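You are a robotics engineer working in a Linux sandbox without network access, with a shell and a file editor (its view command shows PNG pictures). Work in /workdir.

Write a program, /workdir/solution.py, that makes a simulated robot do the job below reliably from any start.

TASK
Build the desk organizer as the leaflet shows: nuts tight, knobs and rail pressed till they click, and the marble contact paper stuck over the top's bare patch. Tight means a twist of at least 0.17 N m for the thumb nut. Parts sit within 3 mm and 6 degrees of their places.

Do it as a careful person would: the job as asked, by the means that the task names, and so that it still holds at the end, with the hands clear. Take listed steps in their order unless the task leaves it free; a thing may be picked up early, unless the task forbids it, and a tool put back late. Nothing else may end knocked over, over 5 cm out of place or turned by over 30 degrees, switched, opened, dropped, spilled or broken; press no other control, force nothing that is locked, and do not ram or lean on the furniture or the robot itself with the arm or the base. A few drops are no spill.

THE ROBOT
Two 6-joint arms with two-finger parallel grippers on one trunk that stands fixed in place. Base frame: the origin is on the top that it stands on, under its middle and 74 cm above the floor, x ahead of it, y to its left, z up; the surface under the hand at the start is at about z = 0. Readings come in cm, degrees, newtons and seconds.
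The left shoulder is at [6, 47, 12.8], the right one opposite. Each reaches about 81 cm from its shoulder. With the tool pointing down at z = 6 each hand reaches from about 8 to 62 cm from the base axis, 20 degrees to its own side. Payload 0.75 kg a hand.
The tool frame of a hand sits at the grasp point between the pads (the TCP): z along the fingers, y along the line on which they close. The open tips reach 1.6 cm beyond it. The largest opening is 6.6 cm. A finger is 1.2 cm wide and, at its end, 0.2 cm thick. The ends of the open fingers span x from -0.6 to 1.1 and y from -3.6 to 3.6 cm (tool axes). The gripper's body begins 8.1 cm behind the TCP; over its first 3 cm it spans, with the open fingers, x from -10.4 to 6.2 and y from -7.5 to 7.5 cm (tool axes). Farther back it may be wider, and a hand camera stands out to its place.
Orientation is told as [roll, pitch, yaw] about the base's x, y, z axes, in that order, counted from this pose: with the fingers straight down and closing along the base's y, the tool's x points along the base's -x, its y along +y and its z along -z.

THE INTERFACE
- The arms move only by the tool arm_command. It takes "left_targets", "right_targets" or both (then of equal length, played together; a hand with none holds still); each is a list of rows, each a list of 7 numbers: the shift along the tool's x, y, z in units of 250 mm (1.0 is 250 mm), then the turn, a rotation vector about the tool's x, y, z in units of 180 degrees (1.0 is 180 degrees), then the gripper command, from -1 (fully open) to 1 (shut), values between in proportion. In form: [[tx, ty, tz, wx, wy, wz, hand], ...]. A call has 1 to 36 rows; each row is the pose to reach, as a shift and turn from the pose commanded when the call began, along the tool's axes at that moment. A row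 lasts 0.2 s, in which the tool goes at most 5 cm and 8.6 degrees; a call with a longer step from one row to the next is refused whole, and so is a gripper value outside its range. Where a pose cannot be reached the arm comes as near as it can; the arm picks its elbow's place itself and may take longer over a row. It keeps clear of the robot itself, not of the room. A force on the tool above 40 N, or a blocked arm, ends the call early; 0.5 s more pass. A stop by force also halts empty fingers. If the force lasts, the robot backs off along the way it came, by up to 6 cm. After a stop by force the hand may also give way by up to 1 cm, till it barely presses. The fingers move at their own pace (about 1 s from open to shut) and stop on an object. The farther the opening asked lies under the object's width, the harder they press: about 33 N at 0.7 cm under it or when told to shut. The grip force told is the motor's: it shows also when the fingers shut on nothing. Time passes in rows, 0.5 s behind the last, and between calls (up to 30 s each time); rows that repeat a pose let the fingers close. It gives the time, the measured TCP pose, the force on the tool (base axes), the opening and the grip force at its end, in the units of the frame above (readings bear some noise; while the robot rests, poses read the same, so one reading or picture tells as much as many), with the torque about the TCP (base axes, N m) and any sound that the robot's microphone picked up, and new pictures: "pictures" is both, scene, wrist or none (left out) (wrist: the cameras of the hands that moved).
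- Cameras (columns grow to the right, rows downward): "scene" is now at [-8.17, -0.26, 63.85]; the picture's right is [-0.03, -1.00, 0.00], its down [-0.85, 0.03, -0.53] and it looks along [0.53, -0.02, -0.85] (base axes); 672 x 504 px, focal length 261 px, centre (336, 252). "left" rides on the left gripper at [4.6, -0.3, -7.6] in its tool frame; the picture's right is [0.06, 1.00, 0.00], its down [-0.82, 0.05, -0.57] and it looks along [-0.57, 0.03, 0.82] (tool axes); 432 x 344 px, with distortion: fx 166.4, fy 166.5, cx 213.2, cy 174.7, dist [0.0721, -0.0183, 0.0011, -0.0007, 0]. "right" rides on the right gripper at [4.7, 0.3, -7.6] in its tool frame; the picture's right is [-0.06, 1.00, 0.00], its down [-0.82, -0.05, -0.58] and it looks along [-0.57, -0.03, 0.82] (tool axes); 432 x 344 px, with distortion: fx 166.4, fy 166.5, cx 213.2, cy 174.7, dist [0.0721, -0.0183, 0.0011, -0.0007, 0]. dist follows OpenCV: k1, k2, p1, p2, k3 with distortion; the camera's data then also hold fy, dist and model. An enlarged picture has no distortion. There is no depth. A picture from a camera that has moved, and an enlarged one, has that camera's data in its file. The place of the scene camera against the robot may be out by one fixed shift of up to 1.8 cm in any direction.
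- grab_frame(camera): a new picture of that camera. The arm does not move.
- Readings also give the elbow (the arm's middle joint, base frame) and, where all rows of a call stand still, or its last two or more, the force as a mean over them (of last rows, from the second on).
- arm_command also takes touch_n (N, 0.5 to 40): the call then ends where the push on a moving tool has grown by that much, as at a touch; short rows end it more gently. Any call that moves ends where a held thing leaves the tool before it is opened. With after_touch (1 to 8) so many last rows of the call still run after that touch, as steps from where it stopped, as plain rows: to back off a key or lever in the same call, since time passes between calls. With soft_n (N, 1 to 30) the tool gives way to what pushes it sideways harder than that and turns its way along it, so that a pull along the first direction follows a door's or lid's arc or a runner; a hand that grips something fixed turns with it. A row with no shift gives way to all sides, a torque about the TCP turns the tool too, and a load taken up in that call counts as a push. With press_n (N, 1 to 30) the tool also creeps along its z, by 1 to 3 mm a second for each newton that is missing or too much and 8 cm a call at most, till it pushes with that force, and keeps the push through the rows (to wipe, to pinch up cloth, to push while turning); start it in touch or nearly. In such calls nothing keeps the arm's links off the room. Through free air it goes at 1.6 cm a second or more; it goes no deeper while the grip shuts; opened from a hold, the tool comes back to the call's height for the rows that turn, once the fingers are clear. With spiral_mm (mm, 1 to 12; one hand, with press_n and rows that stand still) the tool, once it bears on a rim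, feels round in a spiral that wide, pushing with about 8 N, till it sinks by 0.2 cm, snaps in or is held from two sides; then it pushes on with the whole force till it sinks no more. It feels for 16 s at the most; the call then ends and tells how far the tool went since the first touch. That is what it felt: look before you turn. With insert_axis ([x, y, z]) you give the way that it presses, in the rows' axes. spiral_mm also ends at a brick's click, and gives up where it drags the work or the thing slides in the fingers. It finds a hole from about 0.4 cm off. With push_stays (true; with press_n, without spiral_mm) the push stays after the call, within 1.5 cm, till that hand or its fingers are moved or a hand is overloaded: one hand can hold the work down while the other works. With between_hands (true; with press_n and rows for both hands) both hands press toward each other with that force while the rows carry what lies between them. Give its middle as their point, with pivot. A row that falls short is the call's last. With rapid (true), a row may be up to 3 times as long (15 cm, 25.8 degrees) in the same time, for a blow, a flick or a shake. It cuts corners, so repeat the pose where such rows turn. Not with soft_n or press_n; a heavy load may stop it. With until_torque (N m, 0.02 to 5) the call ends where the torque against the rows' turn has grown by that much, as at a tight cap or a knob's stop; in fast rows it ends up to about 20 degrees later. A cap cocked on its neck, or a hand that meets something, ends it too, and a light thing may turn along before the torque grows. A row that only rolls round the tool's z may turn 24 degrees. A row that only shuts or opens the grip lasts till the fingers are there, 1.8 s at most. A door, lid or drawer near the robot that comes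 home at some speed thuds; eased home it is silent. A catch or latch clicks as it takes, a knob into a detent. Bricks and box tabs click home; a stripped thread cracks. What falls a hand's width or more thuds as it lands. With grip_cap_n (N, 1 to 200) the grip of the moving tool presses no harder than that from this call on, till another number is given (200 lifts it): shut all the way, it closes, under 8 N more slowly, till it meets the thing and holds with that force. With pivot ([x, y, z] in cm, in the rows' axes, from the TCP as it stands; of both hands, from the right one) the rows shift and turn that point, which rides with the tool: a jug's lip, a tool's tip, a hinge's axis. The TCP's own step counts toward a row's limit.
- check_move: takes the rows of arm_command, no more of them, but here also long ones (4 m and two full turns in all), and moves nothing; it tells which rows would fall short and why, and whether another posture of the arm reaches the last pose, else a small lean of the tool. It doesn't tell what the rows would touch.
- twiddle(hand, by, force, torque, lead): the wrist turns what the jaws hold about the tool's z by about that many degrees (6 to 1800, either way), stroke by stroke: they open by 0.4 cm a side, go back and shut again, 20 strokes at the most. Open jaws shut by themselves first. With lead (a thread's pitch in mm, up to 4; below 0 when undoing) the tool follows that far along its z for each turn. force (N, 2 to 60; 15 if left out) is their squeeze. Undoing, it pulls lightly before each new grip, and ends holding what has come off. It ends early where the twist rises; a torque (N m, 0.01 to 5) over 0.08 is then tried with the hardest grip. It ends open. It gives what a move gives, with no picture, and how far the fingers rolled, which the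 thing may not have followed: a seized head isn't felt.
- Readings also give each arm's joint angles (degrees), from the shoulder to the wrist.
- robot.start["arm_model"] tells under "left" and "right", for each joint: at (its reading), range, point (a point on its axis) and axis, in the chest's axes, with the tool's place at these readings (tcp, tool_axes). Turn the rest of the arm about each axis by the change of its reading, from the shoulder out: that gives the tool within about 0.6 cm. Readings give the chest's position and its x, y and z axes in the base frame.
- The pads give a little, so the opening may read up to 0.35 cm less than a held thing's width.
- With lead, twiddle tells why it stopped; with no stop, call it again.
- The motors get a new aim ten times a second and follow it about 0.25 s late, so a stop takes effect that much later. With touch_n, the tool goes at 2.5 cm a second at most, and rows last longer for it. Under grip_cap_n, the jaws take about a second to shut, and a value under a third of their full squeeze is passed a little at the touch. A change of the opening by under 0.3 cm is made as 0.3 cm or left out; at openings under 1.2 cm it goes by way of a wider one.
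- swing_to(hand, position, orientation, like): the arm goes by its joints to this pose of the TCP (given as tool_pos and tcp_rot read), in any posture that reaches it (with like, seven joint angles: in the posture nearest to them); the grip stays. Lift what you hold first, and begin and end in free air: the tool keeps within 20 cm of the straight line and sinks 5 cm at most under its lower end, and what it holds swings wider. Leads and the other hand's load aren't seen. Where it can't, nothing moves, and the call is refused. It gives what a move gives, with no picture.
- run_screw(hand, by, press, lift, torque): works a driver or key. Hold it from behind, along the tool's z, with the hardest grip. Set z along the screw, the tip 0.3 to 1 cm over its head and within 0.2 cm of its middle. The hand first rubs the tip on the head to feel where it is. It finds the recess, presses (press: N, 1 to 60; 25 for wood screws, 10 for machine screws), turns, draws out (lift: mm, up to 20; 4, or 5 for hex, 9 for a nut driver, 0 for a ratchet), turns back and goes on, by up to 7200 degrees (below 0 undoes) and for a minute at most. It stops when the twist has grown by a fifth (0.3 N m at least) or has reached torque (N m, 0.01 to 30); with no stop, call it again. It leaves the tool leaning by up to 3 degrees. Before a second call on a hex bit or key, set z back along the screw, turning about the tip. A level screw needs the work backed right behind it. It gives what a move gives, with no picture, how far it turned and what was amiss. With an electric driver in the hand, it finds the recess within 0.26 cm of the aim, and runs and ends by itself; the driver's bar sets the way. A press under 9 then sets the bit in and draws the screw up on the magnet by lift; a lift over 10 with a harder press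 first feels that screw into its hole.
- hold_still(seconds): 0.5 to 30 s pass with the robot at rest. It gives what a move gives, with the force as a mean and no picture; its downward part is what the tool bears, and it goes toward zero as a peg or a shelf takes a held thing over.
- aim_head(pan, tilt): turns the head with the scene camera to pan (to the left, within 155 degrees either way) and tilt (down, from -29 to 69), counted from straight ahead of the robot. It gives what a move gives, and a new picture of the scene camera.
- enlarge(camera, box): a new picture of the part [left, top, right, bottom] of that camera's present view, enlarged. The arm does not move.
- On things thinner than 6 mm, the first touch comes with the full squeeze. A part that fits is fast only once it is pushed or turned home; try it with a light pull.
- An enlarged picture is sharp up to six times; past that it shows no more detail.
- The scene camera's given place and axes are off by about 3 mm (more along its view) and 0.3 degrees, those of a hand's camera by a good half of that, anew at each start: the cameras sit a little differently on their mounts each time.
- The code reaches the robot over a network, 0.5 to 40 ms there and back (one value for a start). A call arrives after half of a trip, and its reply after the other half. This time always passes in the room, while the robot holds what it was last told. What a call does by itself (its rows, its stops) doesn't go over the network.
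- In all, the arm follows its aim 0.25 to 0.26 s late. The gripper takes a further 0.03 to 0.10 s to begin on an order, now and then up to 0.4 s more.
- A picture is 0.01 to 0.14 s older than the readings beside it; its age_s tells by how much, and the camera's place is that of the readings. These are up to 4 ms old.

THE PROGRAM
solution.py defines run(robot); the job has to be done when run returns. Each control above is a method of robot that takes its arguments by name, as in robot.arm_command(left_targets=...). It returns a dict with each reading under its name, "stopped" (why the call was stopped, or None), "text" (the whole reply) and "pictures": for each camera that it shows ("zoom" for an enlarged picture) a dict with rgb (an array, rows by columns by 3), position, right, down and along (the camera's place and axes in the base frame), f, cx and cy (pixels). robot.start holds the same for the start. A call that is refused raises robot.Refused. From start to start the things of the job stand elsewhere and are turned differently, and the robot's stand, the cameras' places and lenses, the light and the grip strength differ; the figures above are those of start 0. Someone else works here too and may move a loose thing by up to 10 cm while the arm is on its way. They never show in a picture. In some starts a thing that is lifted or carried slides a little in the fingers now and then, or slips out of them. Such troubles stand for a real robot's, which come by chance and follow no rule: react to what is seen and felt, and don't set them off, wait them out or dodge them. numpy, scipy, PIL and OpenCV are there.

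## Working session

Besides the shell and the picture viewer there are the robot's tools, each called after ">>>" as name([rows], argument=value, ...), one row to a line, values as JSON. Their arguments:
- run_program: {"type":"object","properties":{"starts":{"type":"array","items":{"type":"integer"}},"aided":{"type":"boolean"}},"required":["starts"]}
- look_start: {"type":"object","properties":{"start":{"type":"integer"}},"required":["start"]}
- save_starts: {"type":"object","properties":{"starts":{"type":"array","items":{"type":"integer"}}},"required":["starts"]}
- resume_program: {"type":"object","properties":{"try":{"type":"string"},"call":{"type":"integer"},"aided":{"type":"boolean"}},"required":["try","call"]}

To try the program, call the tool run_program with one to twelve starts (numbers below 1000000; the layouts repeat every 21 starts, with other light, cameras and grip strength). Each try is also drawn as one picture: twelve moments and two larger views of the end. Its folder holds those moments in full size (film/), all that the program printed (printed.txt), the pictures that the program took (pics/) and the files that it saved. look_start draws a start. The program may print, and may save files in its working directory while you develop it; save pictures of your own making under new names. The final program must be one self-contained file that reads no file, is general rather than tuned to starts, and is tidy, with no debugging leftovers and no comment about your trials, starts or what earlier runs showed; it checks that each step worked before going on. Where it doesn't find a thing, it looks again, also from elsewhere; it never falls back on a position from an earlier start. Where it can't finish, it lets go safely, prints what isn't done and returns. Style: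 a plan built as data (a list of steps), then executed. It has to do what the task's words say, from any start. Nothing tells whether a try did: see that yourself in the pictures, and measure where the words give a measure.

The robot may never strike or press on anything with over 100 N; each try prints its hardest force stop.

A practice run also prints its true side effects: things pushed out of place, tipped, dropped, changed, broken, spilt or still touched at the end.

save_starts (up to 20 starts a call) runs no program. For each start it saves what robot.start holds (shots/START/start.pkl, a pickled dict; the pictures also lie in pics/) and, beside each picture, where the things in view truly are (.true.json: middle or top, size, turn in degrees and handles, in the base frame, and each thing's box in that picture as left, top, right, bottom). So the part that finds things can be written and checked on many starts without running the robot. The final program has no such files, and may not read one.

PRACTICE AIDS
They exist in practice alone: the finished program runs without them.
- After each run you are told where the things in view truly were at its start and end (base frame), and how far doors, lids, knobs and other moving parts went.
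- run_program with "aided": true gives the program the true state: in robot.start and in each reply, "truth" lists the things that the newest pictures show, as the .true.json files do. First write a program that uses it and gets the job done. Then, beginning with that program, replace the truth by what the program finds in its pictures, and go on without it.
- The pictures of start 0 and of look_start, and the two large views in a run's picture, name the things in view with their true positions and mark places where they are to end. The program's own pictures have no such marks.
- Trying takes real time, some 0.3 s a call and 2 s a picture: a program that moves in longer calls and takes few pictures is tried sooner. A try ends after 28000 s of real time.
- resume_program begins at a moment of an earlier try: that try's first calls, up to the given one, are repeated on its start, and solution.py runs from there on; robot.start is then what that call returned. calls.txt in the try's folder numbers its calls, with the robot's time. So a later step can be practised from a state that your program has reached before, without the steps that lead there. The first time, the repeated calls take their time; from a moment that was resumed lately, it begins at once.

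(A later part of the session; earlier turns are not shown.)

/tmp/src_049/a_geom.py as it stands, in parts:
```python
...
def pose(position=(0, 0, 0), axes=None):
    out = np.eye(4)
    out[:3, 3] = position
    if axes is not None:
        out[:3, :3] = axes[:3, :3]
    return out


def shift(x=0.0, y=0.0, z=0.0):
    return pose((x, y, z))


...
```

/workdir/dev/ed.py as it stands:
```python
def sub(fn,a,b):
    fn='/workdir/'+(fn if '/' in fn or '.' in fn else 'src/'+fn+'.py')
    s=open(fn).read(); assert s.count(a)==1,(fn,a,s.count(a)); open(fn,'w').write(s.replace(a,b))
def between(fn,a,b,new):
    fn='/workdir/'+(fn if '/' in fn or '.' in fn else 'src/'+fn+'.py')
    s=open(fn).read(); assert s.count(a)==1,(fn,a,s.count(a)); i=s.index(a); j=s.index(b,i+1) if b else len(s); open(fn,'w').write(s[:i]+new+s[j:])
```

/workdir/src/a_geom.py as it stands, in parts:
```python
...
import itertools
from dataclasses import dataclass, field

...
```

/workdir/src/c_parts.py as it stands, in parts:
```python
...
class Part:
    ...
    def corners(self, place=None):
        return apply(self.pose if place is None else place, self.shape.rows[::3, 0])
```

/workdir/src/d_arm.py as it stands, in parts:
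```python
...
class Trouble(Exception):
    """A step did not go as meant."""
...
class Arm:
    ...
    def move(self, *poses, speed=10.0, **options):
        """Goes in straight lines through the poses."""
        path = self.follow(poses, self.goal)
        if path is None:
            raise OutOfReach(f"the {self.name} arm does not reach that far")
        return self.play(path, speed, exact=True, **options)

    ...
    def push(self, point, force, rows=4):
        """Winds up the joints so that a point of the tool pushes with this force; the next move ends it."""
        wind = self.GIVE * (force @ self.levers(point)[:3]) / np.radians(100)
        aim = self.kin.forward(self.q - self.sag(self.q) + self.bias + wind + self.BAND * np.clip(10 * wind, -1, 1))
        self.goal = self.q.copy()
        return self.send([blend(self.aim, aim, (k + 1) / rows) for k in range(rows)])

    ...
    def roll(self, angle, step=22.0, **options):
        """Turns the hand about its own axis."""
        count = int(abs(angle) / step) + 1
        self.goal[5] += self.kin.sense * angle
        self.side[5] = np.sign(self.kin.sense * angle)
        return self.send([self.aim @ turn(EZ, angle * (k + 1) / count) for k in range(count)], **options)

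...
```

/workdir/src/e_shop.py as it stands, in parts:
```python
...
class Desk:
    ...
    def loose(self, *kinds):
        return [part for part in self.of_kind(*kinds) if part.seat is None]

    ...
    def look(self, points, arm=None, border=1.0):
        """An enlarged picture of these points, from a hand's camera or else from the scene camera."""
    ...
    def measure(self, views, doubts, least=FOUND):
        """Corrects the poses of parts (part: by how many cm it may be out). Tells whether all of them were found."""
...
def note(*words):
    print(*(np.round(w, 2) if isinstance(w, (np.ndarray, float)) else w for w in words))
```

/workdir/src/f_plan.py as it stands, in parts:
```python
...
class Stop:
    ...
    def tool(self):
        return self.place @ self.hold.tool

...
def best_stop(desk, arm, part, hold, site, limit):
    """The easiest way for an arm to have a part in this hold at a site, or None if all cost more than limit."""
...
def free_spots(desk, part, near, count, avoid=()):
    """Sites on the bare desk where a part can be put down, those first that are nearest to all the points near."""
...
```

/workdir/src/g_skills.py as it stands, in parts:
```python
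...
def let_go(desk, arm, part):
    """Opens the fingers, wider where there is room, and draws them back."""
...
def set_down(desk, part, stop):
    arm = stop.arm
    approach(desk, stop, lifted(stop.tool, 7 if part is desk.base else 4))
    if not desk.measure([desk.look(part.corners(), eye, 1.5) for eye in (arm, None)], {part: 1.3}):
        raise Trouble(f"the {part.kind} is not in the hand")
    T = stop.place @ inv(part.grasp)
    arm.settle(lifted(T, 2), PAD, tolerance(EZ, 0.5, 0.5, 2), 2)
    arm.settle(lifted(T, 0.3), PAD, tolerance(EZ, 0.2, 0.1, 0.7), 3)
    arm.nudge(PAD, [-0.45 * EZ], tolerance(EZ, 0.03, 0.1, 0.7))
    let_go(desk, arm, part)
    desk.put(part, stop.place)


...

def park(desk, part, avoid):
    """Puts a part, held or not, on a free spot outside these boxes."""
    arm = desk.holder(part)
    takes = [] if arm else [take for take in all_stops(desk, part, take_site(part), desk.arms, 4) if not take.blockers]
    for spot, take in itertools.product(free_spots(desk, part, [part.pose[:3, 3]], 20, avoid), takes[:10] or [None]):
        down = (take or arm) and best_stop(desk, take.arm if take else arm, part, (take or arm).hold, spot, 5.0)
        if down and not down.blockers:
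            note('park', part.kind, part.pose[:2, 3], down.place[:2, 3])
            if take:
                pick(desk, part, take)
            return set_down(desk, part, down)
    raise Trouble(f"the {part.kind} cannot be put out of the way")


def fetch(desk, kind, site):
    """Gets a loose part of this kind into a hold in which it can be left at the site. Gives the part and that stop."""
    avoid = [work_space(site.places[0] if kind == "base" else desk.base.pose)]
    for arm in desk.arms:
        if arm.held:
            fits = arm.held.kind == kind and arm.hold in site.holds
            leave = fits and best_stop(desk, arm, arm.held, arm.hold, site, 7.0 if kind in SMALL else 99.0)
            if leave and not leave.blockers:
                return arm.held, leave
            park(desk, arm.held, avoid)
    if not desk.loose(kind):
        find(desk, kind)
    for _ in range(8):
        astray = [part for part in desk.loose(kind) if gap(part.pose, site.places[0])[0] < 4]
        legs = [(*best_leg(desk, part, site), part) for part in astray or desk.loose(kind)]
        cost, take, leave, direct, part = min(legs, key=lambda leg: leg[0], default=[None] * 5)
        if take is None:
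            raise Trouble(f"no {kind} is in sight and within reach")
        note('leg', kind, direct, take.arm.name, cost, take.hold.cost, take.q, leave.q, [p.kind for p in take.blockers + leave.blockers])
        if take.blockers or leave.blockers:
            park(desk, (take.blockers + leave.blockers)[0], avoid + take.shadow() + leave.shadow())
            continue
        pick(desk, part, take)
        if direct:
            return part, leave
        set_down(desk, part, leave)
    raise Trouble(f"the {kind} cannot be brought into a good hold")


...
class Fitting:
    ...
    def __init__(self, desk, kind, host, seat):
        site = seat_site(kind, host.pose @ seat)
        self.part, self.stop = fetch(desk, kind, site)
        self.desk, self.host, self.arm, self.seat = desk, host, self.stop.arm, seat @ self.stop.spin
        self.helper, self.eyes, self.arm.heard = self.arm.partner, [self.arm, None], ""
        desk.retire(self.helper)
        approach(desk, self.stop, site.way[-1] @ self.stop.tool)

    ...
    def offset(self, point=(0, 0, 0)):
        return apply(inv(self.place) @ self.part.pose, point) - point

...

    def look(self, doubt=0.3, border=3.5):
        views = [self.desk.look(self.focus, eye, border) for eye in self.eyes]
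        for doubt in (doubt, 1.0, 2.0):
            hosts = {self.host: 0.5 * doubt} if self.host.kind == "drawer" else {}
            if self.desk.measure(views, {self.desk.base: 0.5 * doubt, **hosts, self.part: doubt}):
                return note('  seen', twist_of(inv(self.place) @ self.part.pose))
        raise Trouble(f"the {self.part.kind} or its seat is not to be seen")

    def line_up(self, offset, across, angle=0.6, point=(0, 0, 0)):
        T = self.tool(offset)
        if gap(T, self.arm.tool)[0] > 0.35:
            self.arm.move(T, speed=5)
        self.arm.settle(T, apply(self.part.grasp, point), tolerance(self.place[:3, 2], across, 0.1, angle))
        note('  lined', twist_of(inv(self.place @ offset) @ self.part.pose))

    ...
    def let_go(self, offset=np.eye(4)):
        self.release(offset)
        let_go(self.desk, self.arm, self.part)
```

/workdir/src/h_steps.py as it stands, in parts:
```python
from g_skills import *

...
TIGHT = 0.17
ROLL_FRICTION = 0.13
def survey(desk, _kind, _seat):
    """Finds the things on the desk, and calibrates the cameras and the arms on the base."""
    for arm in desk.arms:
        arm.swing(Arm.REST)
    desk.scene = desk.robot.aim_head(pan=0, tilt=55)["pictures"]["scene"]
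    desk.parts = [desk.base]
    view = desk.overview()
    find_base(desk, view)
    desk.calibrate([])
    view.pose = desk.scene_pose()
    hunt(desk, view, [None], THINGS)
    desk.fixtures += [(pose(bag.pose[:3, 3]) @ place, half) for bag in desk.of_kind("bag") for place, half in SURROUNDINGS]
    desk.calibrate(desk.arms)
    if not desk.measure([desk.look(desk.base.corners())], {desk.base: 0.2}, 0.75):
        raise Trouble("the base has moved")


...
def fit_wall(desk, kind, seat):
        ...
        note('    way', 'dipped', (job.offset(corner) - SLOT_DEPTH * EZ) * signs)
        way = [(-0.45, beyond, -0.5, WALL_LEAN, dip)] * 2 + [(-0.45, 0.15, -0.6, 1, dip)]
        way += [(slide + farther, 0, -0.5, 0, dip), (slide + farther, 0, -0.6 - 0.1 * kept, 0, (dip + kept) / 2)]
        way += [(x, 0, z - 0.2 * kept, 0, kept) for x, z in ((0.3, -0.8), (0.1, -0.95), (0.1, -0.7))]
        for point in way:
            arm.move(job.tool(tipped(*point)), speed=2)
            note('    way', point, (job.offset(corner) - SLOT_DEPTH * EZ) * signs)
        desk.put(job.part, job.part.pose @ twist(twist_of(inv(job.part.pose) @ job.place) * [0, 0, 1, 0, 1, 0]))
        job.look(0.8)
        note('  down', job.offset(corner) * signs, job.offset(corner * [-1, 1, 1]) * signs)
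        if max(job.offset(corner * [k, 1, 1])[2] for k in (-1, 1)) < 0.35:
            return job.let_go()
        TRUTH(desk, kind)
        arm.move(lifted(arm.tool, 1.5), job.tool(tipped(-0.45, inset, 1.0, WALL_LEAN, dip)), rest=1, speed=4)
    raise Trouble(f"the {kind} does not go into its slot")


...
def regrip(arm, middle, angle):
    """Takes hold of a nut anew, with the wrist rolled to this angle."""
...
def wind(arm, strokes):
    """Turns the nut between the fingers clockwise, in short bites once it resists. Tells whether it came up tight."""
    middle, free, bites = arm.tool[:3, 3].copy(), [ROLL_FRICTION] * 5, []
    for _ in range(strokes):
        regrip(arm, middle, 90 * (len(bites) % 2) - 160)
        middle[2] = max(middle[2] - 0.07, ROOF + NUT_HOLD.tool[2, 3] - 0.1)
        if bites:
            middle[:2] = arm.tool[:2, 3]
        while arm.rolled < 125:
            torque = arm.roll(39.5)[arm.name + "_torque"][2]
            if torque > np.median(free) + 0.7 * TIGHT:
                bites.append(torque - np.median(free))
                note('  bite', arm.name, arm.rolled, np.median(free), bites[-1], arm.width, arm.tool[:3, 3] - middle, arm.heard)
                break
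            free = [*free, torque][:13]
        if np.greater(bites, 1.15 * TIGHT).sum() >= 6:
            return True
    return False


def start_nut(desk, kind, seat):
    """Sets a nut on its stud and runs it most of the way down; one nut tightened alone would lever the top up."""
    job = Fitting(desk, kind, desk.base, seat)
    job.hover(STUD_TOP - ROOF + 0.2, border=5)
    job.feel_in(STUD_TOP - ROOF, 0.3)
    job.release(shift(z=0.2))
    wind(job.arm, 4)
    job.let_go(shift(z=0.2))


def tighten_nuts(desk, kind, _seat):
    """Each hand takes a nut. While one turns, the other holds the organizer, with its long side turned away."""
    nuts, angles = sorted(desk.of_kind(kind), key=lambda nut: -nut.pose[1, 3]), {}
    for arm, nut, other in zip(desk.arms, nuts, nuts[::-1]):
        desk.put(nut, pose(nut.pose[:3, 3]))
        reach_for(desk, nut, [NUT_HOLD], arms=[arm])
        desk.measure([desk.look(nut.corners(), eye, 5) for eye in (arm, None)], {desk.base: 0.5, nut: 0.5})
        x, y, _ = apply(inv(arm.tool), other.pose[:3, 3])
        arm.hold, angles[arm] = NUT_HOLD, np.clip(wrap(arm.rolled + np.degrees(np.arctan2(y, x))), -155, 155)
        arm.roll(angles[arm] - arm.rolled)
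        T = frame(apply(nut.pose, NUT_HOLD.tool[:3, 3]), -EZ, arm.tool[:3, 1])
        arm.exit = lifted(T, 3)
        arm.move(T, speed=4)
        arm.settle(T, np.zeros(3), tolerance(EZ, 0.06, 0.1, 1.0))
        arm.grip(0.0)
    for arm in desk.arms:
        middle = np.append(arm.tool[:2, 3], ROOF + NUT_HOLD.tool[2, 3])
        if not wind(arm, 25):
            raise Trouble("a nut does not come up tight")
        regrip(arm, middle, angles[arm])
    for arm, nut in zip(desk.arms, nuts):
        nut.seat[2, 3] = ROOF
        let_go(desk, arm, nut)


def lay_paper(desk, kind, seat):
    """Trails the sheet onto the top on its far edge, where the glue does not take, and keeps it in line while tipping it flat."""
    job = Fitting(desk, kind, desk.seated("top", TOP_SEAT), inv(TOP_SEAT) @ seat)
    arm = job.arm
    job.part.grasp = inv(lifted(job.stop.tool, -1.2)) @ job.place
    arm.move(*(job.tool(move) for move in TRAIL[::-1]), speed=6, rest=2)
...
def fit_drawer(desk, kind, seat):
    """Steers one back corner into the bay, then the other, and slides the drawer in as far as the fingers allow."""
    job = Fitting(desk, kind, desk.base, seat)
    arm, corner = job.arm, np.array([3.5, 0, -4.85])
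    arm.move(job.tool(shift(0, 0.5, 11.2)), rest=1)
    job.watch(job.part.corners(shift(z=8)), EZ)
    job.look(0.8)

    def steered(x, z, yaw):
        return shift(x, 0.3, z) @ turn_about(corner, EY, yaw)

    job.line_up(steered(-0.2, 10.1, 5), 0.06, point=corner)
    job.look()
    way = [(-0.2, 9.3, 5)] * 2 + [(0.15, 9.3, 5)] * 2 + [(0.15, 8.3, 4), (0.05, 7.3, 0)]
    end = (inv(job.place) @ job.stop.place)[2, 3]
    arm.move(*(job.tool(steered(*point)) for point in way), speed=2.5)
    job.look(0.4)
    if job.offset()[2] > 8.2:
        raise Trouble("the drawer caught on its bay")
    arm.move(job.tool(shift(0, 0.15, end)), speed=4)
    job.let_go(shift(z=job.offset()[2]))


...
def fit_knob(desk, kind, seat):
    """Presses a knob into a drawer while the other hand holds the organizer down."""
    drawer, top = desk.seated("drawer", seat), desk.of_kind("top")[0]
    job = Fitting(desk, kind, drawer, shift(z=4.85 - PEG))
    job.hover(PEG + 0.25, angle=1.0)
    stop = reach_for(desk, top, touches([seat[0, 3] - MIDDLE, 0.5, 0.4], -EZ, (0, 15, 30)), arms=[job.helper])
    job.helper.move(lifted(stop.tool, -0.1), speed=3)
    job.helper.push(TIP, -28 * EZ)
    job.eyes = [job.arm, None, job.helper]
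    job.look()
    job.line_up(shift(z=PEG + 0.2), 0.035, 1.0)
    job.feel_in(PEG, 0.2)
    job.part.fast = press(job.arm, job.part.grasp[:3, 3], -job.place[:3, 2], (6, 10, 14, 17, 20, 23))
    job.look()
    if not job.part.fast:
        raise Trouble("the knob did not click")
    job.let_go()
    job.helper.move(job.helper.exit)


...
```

```bash
cd /workdir; cat > /tmp/e.py <<'E'
from ed import *
sub('g_skills','''    def look(self, doubt=0.3, border=3.5):
        views = [self.desk.look(self.focus, eye, border) for eye in self.eyes]
        for doubt in (doubt, 1.0, 2.0):''','''    def look(self, doubt=0.3, border=3.5, least=FOUND):
        views = [self.desk.look(self.focus, eye, border) for eye in self.eyes]
        for doubt, least in ((doubt, least), (1.0, FOUND), (2.5, FOUND)):''')
sub('g_skills','''**hosts, self.part: doubt}):''','''**hosts, self.part: doubt}, least):''')
sub('h_steps','''        job.look(0.8)
        note('  down\'''','''        job.look(0.25, least=0.8)
        note('  down\'''')
between('h_steps','''    job.line_up(steered(-0.2, 10.1, 5)''','''    job.let_go(shift(z=job.offset()[2]))''','''    job.line_up(steered(-0.45, 10.1, 5), 0.06, point=corner)
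    job.look()
    entry = [steered(-0.45, 9.3, 5)] * 2 + [steered(0.4, 9.3, 5)] * 2 + [steered(0.3, 8.0, 3)]
    for way in (entry, [steered(0.05, 7.3, 0), inv(job.planned) @ job.stop.place]):
        arm.move(*(job.tool(move) for move in way), speed=3)
        job.look(0.6)
        if job.offset(corner)[2] > way[-1][2, 3] + 0.65:
            raise Trouble("the drawer caught on its bay")
''')
sub('g_skills','''        self.helper, self.eyes, self.arm.heard = self.arm.partner, [self.arm, None], ""
''','''        self.helper, self.eyes, self.planned, self.arm.heard = self.arm.partner, [self.arm, None], self.place, ""
''')
sub('h_steps','''            torque = arm.roll(39.5)[arm.name + "_torque"][2]
            if torque > np.median(free) + 0.7 * TIGHT:
                bites.append(torque - np.median(free))
''','''            torque = arm.roll(21 if bites and bites[-1] > 1.5 * TIGHT else 39.5)[arm.name + "_torque"][2]
            friction = min(np.median(free), 1.25 * ROLL_FRICTION)
            if torque > friction + 0.7 * TIGHT:
                bites.append(torque - friction)
''')
sub('h_steps','    wind(job.arm, 4)\n','    wind(job.arm, 5)\n')
sub('h_steps','''    for arm in desk.arms:
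        middle = np.append(arm.tool[:2, 3], ROOF + NUT_HOLD.tool[2, 3])
        if not wind(arm, 25):
            raise Trouble("a nut does not come up tight")
        regrip(arm, middle, angles[arm])
    for arm, nut in zip(desk.arms, nuts):
        nut.seat[2, 3] = ROOF
        let_go(desk, arm, nut)
''','''    for arm, nut in zip(desk.arms, nuts):
        middle = np.append(arm.tool[:2, 3], ROOF + NUT_HOLD.tool[2, 3])
        if not nut.fast:
            if not wind(arm, 25):
                raise Trouble("a nut does not come up tight")
            nut.fast, nut.seat[2, 3] = True, ROOF
            regrip(arm, middle, angles[arm])
    for arm, nut in zip(desk.arms, nuts):
        let_go(desk, arm, nut)
''')
sub('h_steps','job.helper.push(TIP, -28 * EZ)','job.helper.push(TIP, -42 * EZ)')
sub('h_steps','(6, 10, 14, 17, 20, 23))','(6, 10, 14, 17, 20, 24, 28, 33))')
sub('g_skills','''    if not desk.measure([desk.look(part.corners(), eye, 1.5) for eye in (arm, None)], {part: 1.3}):
        raise Trouble(f"the {part.kind} is not in the hand")
''','''    desk.measure([desk.look(part.corners(), eye, 1.5) for eye in (arm, None)], {part: 1.3})
''')
sub('g_skills','''    for spot, take in itertools.product(free_spots(desk, part, [part.pose[:3, 3]], 20, avoid), takes[:10] or [None]):
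        down = (take or arm) and best_stop(desk, take.arm if take else arm, part, (take or arm).hold, spot, 5.0)
''','''    for limit, spot, take in itertools.product((5, 25), free_spots(desk, part, [part.pose[:3, 3]], 20, avoid), takes[:10] or [None]):
        down = (take or arm) and best_stop(desk, take.arm if take else arm, part, take.hold if take else present_hold(arm), spot, limit)
''')
sub('g_skills','''best_stop(desk, arm, arm.held, arm.hold, site, 7.0''','''best_stop(desk, arm, arm.held, present_hold(arm), site, 7.0''')
sub('g_skills','''def park(desk''','''def present_hold(arm):
    """The hand's hold as it is after the part has slid in the fingers."""
    return arm.hold if arm.held.kind == "paper" else replace(arm.hold, tool=inv(arm.held.grasp))


def park(desk''')
sub('g_skills','''        if take is None:
            raise''','''        if take is None:
            desk.parts = [part for part in desk.parts if part is desk.base or part not in desk.loose(kind)]
            raise''')
sub('a_geom','import dataclass, field','import dataclass, field, replace')
E
cd dev; cat ed.py; python3 - < /tmp/e.py; grep -n "job.let_go(shift(z=job.offset" -B3 ../src/h_steps.py; sleep 240; cat /tmp/o1 /tmp/o2 | cut -c1-260
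```

```text
def sub(fn,a,b):
    fn='/workdir/'+(fn if '/' in fn or '.' in fn else 'src/'+fn+'.py')
    s=open(fn).read(); assert s.count(a)==1,(fn,a,s.count(a)); open(fn,'w').write(s.replace(a,b))
def between(fn,a,b,new):
    fn='/workdir/'+(fn if '/' in fn or '.' in fn else 'src/'+fn+'.py')
    s=open(fn).read(); assert s.count(a)==1,(fn,a,s.count(a)); i=s.index(a); j=s.index(b,i+1) if b else len(s); open(fn,'w').write(s[:i]+new+s[j:])
302-        job.look(0.6)
303-        if job.offset(corner)[2] > way[-1][2, 3] + 0.65:
304-            raise Trouble("the drawer caught on its bay")
305:    job.let_go(shift(z=job.offset()[2]))
0 <32,1,-87:59> <30,1,-90:37> <30,1,-75:37> <29,-1,-60:14> <26,1,-45:34> baseR4 PARK:knob [15s] upriL4 nut*R10 PARK:drawer nut*R6 papeR5 PARK:drawer draw*R6 (R8) PARK:short cup [12s] drawR4 knob*L13 knobR9 [13s] sim 968 cpu 66
1 <23,3,-12:34> <29,3,-90:35> <30,2,-75:38> <28,1,-60:34> <25,-1,-45:33> baseR4 PARK:knob [16s] nut*R4 nut*R4 draw*R5 [13s] draw*R6 (L4) knobL4 
   !!press the right knob in: no knob is in sight and within reach fit_knob:326>__init__:143>fetch:101
 sim 881 cpu 56
2 <27,2,-90:47> <29,1,-90:67> <27,-1,-75:67> <25,-2,-60:42> <23,-4,-45:41> [13s] rail*L14 railL6 [137s] draw*R5 [12s] draw*R15 drawR12 PARK:short cup drawR8 (R9) [10s] knobL4 
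   !!press the right knob in: no knob is in sight and within reach fit_knob:326>__init__:143>fetch:101
 shorR4 sim 857 cpu 190
3 <31,-2,-88:61> <30,-2,-90:41> <29,-3,-75:42> <26,-4,-60:59> <26,-9,-45:13> baseR8 PARK:short cup baseR4 PARK:nut [11s] upriL6 papeR6 PARK:drawer drawR4 knob*L7 knobR4 knob*L9 knobR6 sim 954 cpu 42
4 <32,-11,-90:43> <31,-7,-90:43> <30,-7,-75:18> <27,-8,-60:17> <24,-6,-45:14> baseR9 PARK:nut baseR5 PARK:short cup [12s] drawR8 draw*R4 knobR4 sim 908 cpu 37
5 <32,-10,-95:91> <30,-5,-90:49> <30,-5,-75:65> <27,-4,-60:45> <26,-3,-45:20> [11s] papeR5 PARK:knob rail*R13 railL4 [75s] drawR11 [6s] drawR8 PARK:knob drawR4 knob*L6 sim 918 cpu 120
6 <32,-6,94:88> <30,-4,-90:60> <31,-4,-75:57> <28,-5,-60:34> <25,1,-45:33> baseR4 PARK:rail [15s] 
   !!fit the right upright: no upright is in sight and within reach fit_wall:75>__init__:143>fetch:101
 draw*R8 drawL4 (R4) [10s] draw*R5 knobR6 knobR5 sim 883 cpu 47
7 <28,-2,-91:62> <29,-1,-90:61> <26,-2,-75:62> <24,-6,-60:59> <24,-10,-45:14> [11s] upriL5 nutR5 PARK:drawer papeR10 PARK:drawer papeR6 draw*R5 [8s] knob*L7 knobR4 sim 941 cpu 41
8 <33,0,-94:37> <30,1,-90:35> <30,1,-75:37> <29,0,-60:34> <28,-4,-45:10> baseR12 PARK:nut baseR8 PARK:knob baseR4 PARK:drawer [11s] nut*L5 draw*R5 [7s] draw*R5 knobR6 knob*L6 sim 1010 cpu 43
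9 <25,3,-106:14> nut*R5 papeR5 PARK:drawer draw*R5 [13s] draw*R9 drawR5 (L4) [7s] knob*R9 knobL5 [7s] sim 916 cpu 50
10 <30,1,-89:41> <30,1,-90:41> <30,1,-75:42> <30,1,-60:36> <30,1,-45:12> baseR9 PARK:short cup baseR5 PARK:knob [14s] nut*R4 draw*R5 [11s] draw*R6 knobR4 sim 986 cpu 53
11 <17,11,-90:39> <30,1,-90:43> <30,1,-75:41> <30,1,-60:37> <29,-2,-45:11> baseR12 PARK:short cup baseR8 PARK:knob baseR4 PARK:drawer [16s] nutR5 PARK:drawer drawR4 sim 934 cpu 44
12 <34,4,-90:39> <30,1,-90:40> <30,1,-75:41> <30,0,-60:18> <28,-3,-45:13> baseR4 PARK:short cup [12s] drawR5 [6s] draw*R5 [6s] knobR5 knobL5 sim 900 cpu 44
13 <28,2,-90:36> <30,1,-90:37> <29,1,-75:38> <29,-1,-60:15> <29,-3,-45:9> baseR6 PARK:knob [12s] papeR5 PARK:drawer drawR4 sim 882 cpu 35
14 <31,-4,-90:82> <30,0,-90:35> <30,-1,-75:35> <29,-1,-60:14> <27,-5,-45:9> baseR6 PARK:knob [15s] papeR6 PARK:short cup drawR4 knob*L6 sim 908 cpu 42
15 <26,-4,-90:64> <29,-4,-90:82> <26,-4,-75:81> <24,-6,-60:57> <24,-10,-45:12> baseR9 PARK:short cup baseR5 PARK:nut [14s] upriL6 nut*L9 papeR4 draw*R5 [16s] drawR4 knob*L6 sim 944 cpu 59
16 <23,1,86:58> <24,1,-90:85> <23,-4,-75:91> <21,-4,-60:58> <30,1,-45:9> baseR7 PARK:drawer [16s] nut*R5 [8s] drawR9 PARK:short cup drawR5 [18s] knobR4 sim 914 cpu 62
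17 <21,0,102:84> <30,1,-90:38> <30,1,-75:37> <29,-1,-60:15> <28,-5,-45:9> baseR6 PARK:knob [11s] draw*R5 [22s] draw*R6 [11s] knobR7 PARK:tall cup knobR5 sim 926 cpu 66
18 <23,6,-128:12> <30,1,-90:38> <30,1,-75:38> <29,-1,-60:15> <27,-3,-45:10> [10s] drawR4 draw*R5 knobL6 sim 861 cpu 37
19 <31,1,-90:36> <30,1,-90:35> <30,0,-75:36> <29,-1,-60:14> <27,-3,-45:10> baseR4 PARK:rail [13s] draw*R7 drawR4 [12s] draw*R8 knob*L7 knobR4 [9s] knobL6 sim 913 cpu 53
```

```bash
cd /workdir; ls; wc -l src/*; ls dev; cat dev/fall.sh; cat src/f_plan.py
```

```text
cache
dev
m.png
m1.png
m2.png
mont.py
notes.sh
pics
runs
shots
solution.py
src
start0
stub.py
survey.py
      0 src/__pycache__
    198 src/a_geom.py
    276 src/b_vision.py
    194 src/c_parts.py
    282 src/d_arm.py
    392 src/e_shop.py
    166 src/e_survey.py
    228 src/f_plan.py
    219 src/g_skills.py
    502 src/h_steps.py
   2457 total
__pycache__
boot.py
cal1.pkl
cal1.py
cal2.py
cal2b.py
cal3.pkl
cal3.py
col.py
col2.py
col3.py
crop.py
devrun.py
dims.py
dims2.py
ed.py
fake.py
fall.sh
fing.py
fing2.py
h.py
k.py
map.py
ov.py
pole.py
rep.py
st.py
sv.py
svall.sh
t.py
util.py
v1.py
why.py
wy.py
python3 fake.py $(seq 0 9) > /tmp/o1 2>&1 & python3 fake.py $(seq 10 19) > /tmp/o2 2>&1; wait; cat /tmp/o1 /tmp/o2 | grep -v '^ *$' | cut -c1-260 | head -c 6000
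from e_survey import *


# ----------------------------------------------------------------------------
# Ways to hold each part, and the choice among them.
# ----------------------------------------------------------------------------

@dataclass(eq=False)
class Hold:
    """The tool's pose in a part's frame, the part's width there, and how far the fingers open for it."""
    tool: np.ndarray
    width: float
    opening: float
    cost: float


def fan(point, inward, closing, width, play, leans, cost=0.0):
    """Holds with the pads at a point of a part, leaning about the line on which they close."""
    return [Hold(frame(point, rotation(lean * closing) @ inward, side * closing) @ pose(-PAD), width,
                 min(width + play, OPEN), cost + (lean / 45) ** 2) for lean in leans for side in (-1, 1)]


def touches(point, way, leans):
    """Shut fingers with their tips on a point of a part, which they are to push along way."""
    holds = []
    for lean, spin, roll in itertools.product(leans, spins(12), spins(4)):
        T = frame(point, way, np.roll(way, 1)) @ spin @ turn(EY, lean) @ roll
        reach = 0.45 * abs(way @ T[:3, 0]) + 0.2 * abs(way @ T[:3, 1])
        holds.append(Hold(pose(-reach * way) @ T @ pose(-TIP), 0.0, 0.0, (lean / 45) ** 2))
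    return holds


LEANS = range(-60, 61, 15)
BASE_DROOP = 2.6
WALL_LEAN = 18
NUT_HOLD = Hold(frame([0, 0, 2.2], -EZ, EY), 2.5, 3.8, 0.0)
HOLDS = {
    "base": fan([MIDDLE + STUD_X, 0, 2.8], -EZ, EX, 0.6, 2.0, [0]),
    "upright": [h for x in (-2.5, 0, 2.5) for h in fan([x, 0, 1.5], -EZ, EY, 0.8, 1.4, LEANS, 0.5 * abs(x))],
    "back": [h for x in (-4, 4) for h in fan([x, 0, 1.8], -EZ, EY, 0.4, 0.9, LEANS)],
    "top": [h for x in (-5, -3.5, -2, 0, 4)
            for h in fan([x, 4.6, 0], -EY, EZ, 0.8, 0.8, (-45, -15, 0, 15, 30, 38, 45, 52, 60), 0.03 * x ** 2)],
    "nut": [NUT_HOLD] + fan([0, 0, 1.55], -EZ, EY, 2.5, 1.5, (15, 30, 45, 60), 0.5),
    "paper": [Hold(shift(6.3, 0, 0.15) @ turn(EY, -bend) @ flat_pose(0.8, -2.8, yaw) @ h.tool, 0.1, 1.4 + bend / 28,
                   ((yaw - 70) / 45) ** 2)
              for bend in (25, 35) for yaw in (45, 60, 75, 90, 105) for h in fan([0, 0, 0], EY, EZ, 0, 0, [0])],
    "rail": [h for x in (-4, 0, 4) for h in fan([x, 0, 3.8], -EZ, EY, 0.6, 1.6, LEANS, 0.2 * abs(x))]
    + [h for x in (-4, 0, 4) for k in (-1, 1) for lean in LEANS
       for h in fan([x, k * (0.8 * np.cos(np.radians(lean)) + 0.5 * np.sin(np.radians(abs(lean))) - 0.35), 3.8],
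                    -k * EY, EZ, 0.6, 1.6, [lean], 1 + 0.2 * abs(x))]
    + [Hold(turn_about(3.8 * EZ, EX, roll) @ h.tool, 0.6, 1.6, 2 + 0.2 * abs(x)) for roll in (-14, 14)
       for x in (-4, 0, 4) for k in (-1, 1) for h in fan([x, 0.55 * k, 3.8], -k * EY, EZ, 0, 0, [0])],
    "drawer": fan([0, 0, 4.2], -EZ, EY, 4.7, 1.8, LEANS) + fan([0, 1.3, 4.4], -EY, EZ, 0.9, 1.2, range(-45, 46, 15))
    + [h for x in (-3.3, 3.3) for h in fan([x, 0.8, 1.0], -EY, EX, 0.4, 1.4, (20, 30, 40), 1.5)],
    # The hand's camera has to see a knob from the side.
    "knob": [h for h in fan([0, 0, 2.15], -EZ, EY, 1.8, 1.5, (1, 20, 38, 45, 52, 58)) if h.tool[2, 0] < 0],
    "tall cup": fan([0, 0, 7.6], -EZ, EY, 4.4, 1.2, range(0, 61, 15)),
    "short cup": fan([0, 0, 3.3], -EZ, EY, 4.4, 1.2, range(0, 61, 15)),
}
ALIKE = {kind: spins(24 if kind in ROUND else 2 if kind in ("upright", "back", "rail") else 1) for kind in SHAPES}
UP = [shift(z=1.5), shift(z=3.5)]


def page(angle):
    """The paper turned up about its far edge."""
    return turn_about(PAPER_EDGE, EX, -angle)


# The hand peels the paper off its block by one end, and draws it onto the top from beyond the other end.
PEEL = [shift(-2, 0, 3.5), shift(-7.5, 0, 13), shift(-7.5, 0, 19)]
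TRAIL = [page(15) @ shift(x, 0, z) @ turn_about(6.3 * EX, EY, flatter)
         for x, z, flatter in ((0, 0, 0), (-4, 2, 0), (-9, 5, 8), (-14, 8, 15), (-18, 9.5, 20), (-18, 17, 25))]
EXITS = {"base": [shift(z=3), shift(z=7)], "paper": PEEL}
# Where, counted from its seat, a part is let go, and the moves by which it comes there.
ENTRIES = {
    **dict.fromkeys(("upright", "back"), (spins(1), [shift(z=2.8) @ turn(EY, dip) @ turn_about(-2.8 * EZ, EX, -WALL_LEAN)
                                                     for dip in (-6, 6)] + [shift(z=3.5)])),
    "top": ([shift(z=1.2) @ turn(EX, 11)], UP),
    "paper": ([shift(-0.1 - steeper / 100, 0, 1.8) @ turn_about(6.3 * EX, EY, -steeper) for steeper in (0, 12, 24)], TRAIL),
    "drawer": ([shift(0, 0.15, out) for out in (4.0, 4.5, 6.2)], [shift(z=3.5), shift(z=7.5)]),
}


@dataclass(eq=False)
class Site:
    """Poses in which a part may be taken or left, the best first, and the moves by which it goes from there."""
    places: list
    way: list = field(default_factory=lambda: UP)
    holds: list = None
    beside: bool = False


def take_site(part):
    return Site([part.pose], [part.pose @ move @ inv(part.pose) for move in EXITS.get(part.kind, ())] or UP)


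def seat_site(kind, place):
    offsets, way = ENTRIES.get(kind, (spins(1), UP))
    return Site([place @ offset for offset in offsets], [place @ move @ inv(place) for move in way],
                HOLDS[kind][:1 if kind == "nut" else None])


@dataclass(eq=False)
class Stop:
    """An arm with a part at the place where it takes or leaves it, and the loose parts that are in its way."""
    arm: Arm
    hold: Hold
    place: np.ndarray
    spin: np.ndarray
    way: list
    q: np.ndarray
    cost: float
    blockers: list = None
    path: list = None

    @property
    def tool(self):
        return self.place @ self.hold.tool

    def shadow(self):
        """Boxes over the part of the desk that the arm comes close to."""
        points = np.concatenate([self.arm.body(q, hand_points(OPEN)[0])[0] for q in self.path])
        cells = np.unique((points[points[:, 2] < 15, :2] / 4).round(), axis=0)
        return [(shift(*cell), np.array([5.0, 5.0, 40.0])) for cell in 4 * cells]


def strain(arm, q):
    """How awkward a posture is: near a limit, stretched out, with a straight or twisted wrist, or like one that failed."""
    return (max(1 - arm.kin.slack(q) / 25, 0) + max(2.5 - q[2] / 20, 0) + max(2.5 - abs(q[4]) / 10, 0)
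            + (q[3] / 130) ** 2 + (q[5] / 250) ** 2 + 0.5 * (q[4] < 0)
            + sum(3 * ramp(norm(q - other), 40, 10) for other in arm.shunned))


def best_stop(desk, arm, part, hold, site, limit):
    """The easiest way for an arm to have a part in this hold at a site, or None if all cost more than limit."""
    stops = [Stop(arm, hold, place @ spin, spin, site.way, q, strain(arm, q) + rank / len(site.places))
             for rank, place in enumerate(site.places) for spin in (ALIKE[part.kind] if hold.width else spins(1))
             for q in arm.postures(place @ spin @ hold.tool) if q[4] > 0 or part.kind != "paper"]
    best = None
    for stop in sorted(stops, key=lambda stop: stop.cost):
        if stop.cost >= limit:
            break
        path = stop.path = [stop.q]
        for T in [stop.tool @ shift(z=-3)] + [move @ stop.tool for move in stop.way]:
            path.append(None if path[-1] is None else arm.solve(T, path[-1], 100 if part.kind == "paper" else 60))
        if path[-1] is None:
            continue
        stop.cost += 5 * ramp(min(q[2] for q in path), 36, 22) ** 2 + 2 * ramp(min(map(arm.kin.slack, path)), 15, 0) ** 2
        rooms = {}
        load = part.bulk(inv(hold.tool)) if part.seat is None and gap(stop.place, part.pose)[0] > 0.1 else None
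        for piece in (path[:1], path[1:]):
            found = list(desk.clearances(arm, piece, hold.opening, None, [part], site.beside).items())
            if load is not None:
                fixed = [other for other in desk.parts if other is part or other.seat is not None or other.kind not in SMALL]
                found += [(other, room - 1) for other, room in desk.clearances(arm, piece, hold.opening, load, fixed, False).items() if other]
            for other, room in found:
                rooms[other] = min(room, rooms.get(other, room))
            stop.blockers = [other for other, room in rooms.items() if room < 0.1]
            if not set(stop.blockers) <= set(desk.loose(*SMALL)):
                break
        else:
            stop.cost += 2 * ramp(min(room for room in rooms.values() if room >= 0.1), 0.9, 0.1) + 4 * len(stop.blockers)
            stop.cost += 6 * ramp(rooms[FIXED], 2.5, 0.3) ** 2
            if stop.cost < limit:
                best, limit = stop, stop.cost - 0.15
    return best


def all_stops(desk, part, site, arms, leeway):
    """The best stop for each arm and hold, as far as it comes within leeway of the very best."""
    stops, limit = [], 18.0
    for hold, arm in itertools.product(sorted(site.holds or HOLDS[part.kind], key=lambda hold: hold.cost), arms):
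        stop = hold.cost < limit and best_stop(desk, arm, part, hold, site, limit - hold.cost)
        if stop:
            stop.cost += hold.cost
            stops.append(stop)
            limit = min(limit, stop.cost + leeway)
    return sorted(stops, key=lambda stop: stop.cost)


def free_spots(desk, part, near, count, avoid=()):
    """Sites on the bare desk where a part can be put down, those first that are nearest to all the points near."""
    spots = SPOTS + EZ
    places, halves = (np.array(column) for column in zip(*desk.blocks(part), *desk.fixtures, *avoid))
    rooms = np.array([distances(spot[None], places, halves).min() for spot in spots]) - np.ptp(BULK[part.kind], axis=0).min() / 2
    costs = np.max([norm(spots[:, :2] - point[:2], axis=1) for point in near], axis=0) + 10 * ramp(rooms, 8, 1)
    turns = [spin @ stance for stance in STANCES.get(part.kind, spins(1)) for spin in spins(1 if part.kind in ROUND else 18)]
    sites, open_ = [], (rooms > 2.3) & ~behind_boxes(spots, desk.scene_pose()[:3, 3], desk.blocks(part))
    while open_.any() and len(sites) < count:
        spot = spots[np.argmin(np.where(open_, costs, np.inf))]
        free = [T for T in shift(*spot[:2]) @ turns if distances(part.bulk(T), places, halves).min() > 2.0]
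        sites += [Site(free)] if free else []
        open_ &= norm(spots - spot, axis=1) > (4 + len(sites) / 3 if free else 2)
    return sites


def direct_leg(desk, part, takes, end):
    """The cost of the best way from one of the takes straight to the end, and its two stops."""
    best = (25.0, None, None)
    for take in takes:
        leave = take.hold in end.holds and best_stop(desk, take.arm, part, take.hold, end, best[0] - take.cost - 0.15)
        if leave:
            best = (take.cost + leave.cost, take, leave)
    return best


def best_leg(desk, part, end):
    """The cost of taking a part to the end, the first two stops of that route, and whether they are all."""
    @functools.cache
    def spots(*arms):
        return free_spots(desk, part, [arm.kin.shoulder * [1, 0.25, 0] + 8 * EX for arm in arms], 8)

    @functools.cache
    def halt(stop, spot, k=None):
        """A stop with the same arm and hold at a free spot, or at one of its places."""
        return best_stop(desk, stop.arm, part, stop.hold, spot if k is None else Site([spot.places[k]]), 4.0)

    takes = all_stops(desk, part, take_site(part), desk.arms, 9.0)
    best = (*direct_leg(desk, part, takes, end), True)
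    leaves = all_stops(desk, part, end, desk.arms, 4.0) if best[0] > 4.5 and part.kind in (*SMALL, "base") else []
    for take, leave in sorted(itertools.product(takes, leaves), key=lambda pair: pair[0].cost + pair[1].cost):
        cost = take.cost + leave.cost + 3.0
        for spot in spots(take.arm, leave.arm) if cost + 1.5 < best[0] else ():
            for k in range(len(spot.places)) if cost + 1.5 < best[0] and halt(take, spot) and halt(leave, spot) else ():
                down = halt(leave, spot, k) and halt(take, spot, k)
                if down and cost + down.cost + halt(leave, spot, k).cost < best[0]:
                    best = (cost + down.cost + halt(leave, spot, k).cost, take, down, False)
    return bestwc: src/__pycache__: Is a directory
```

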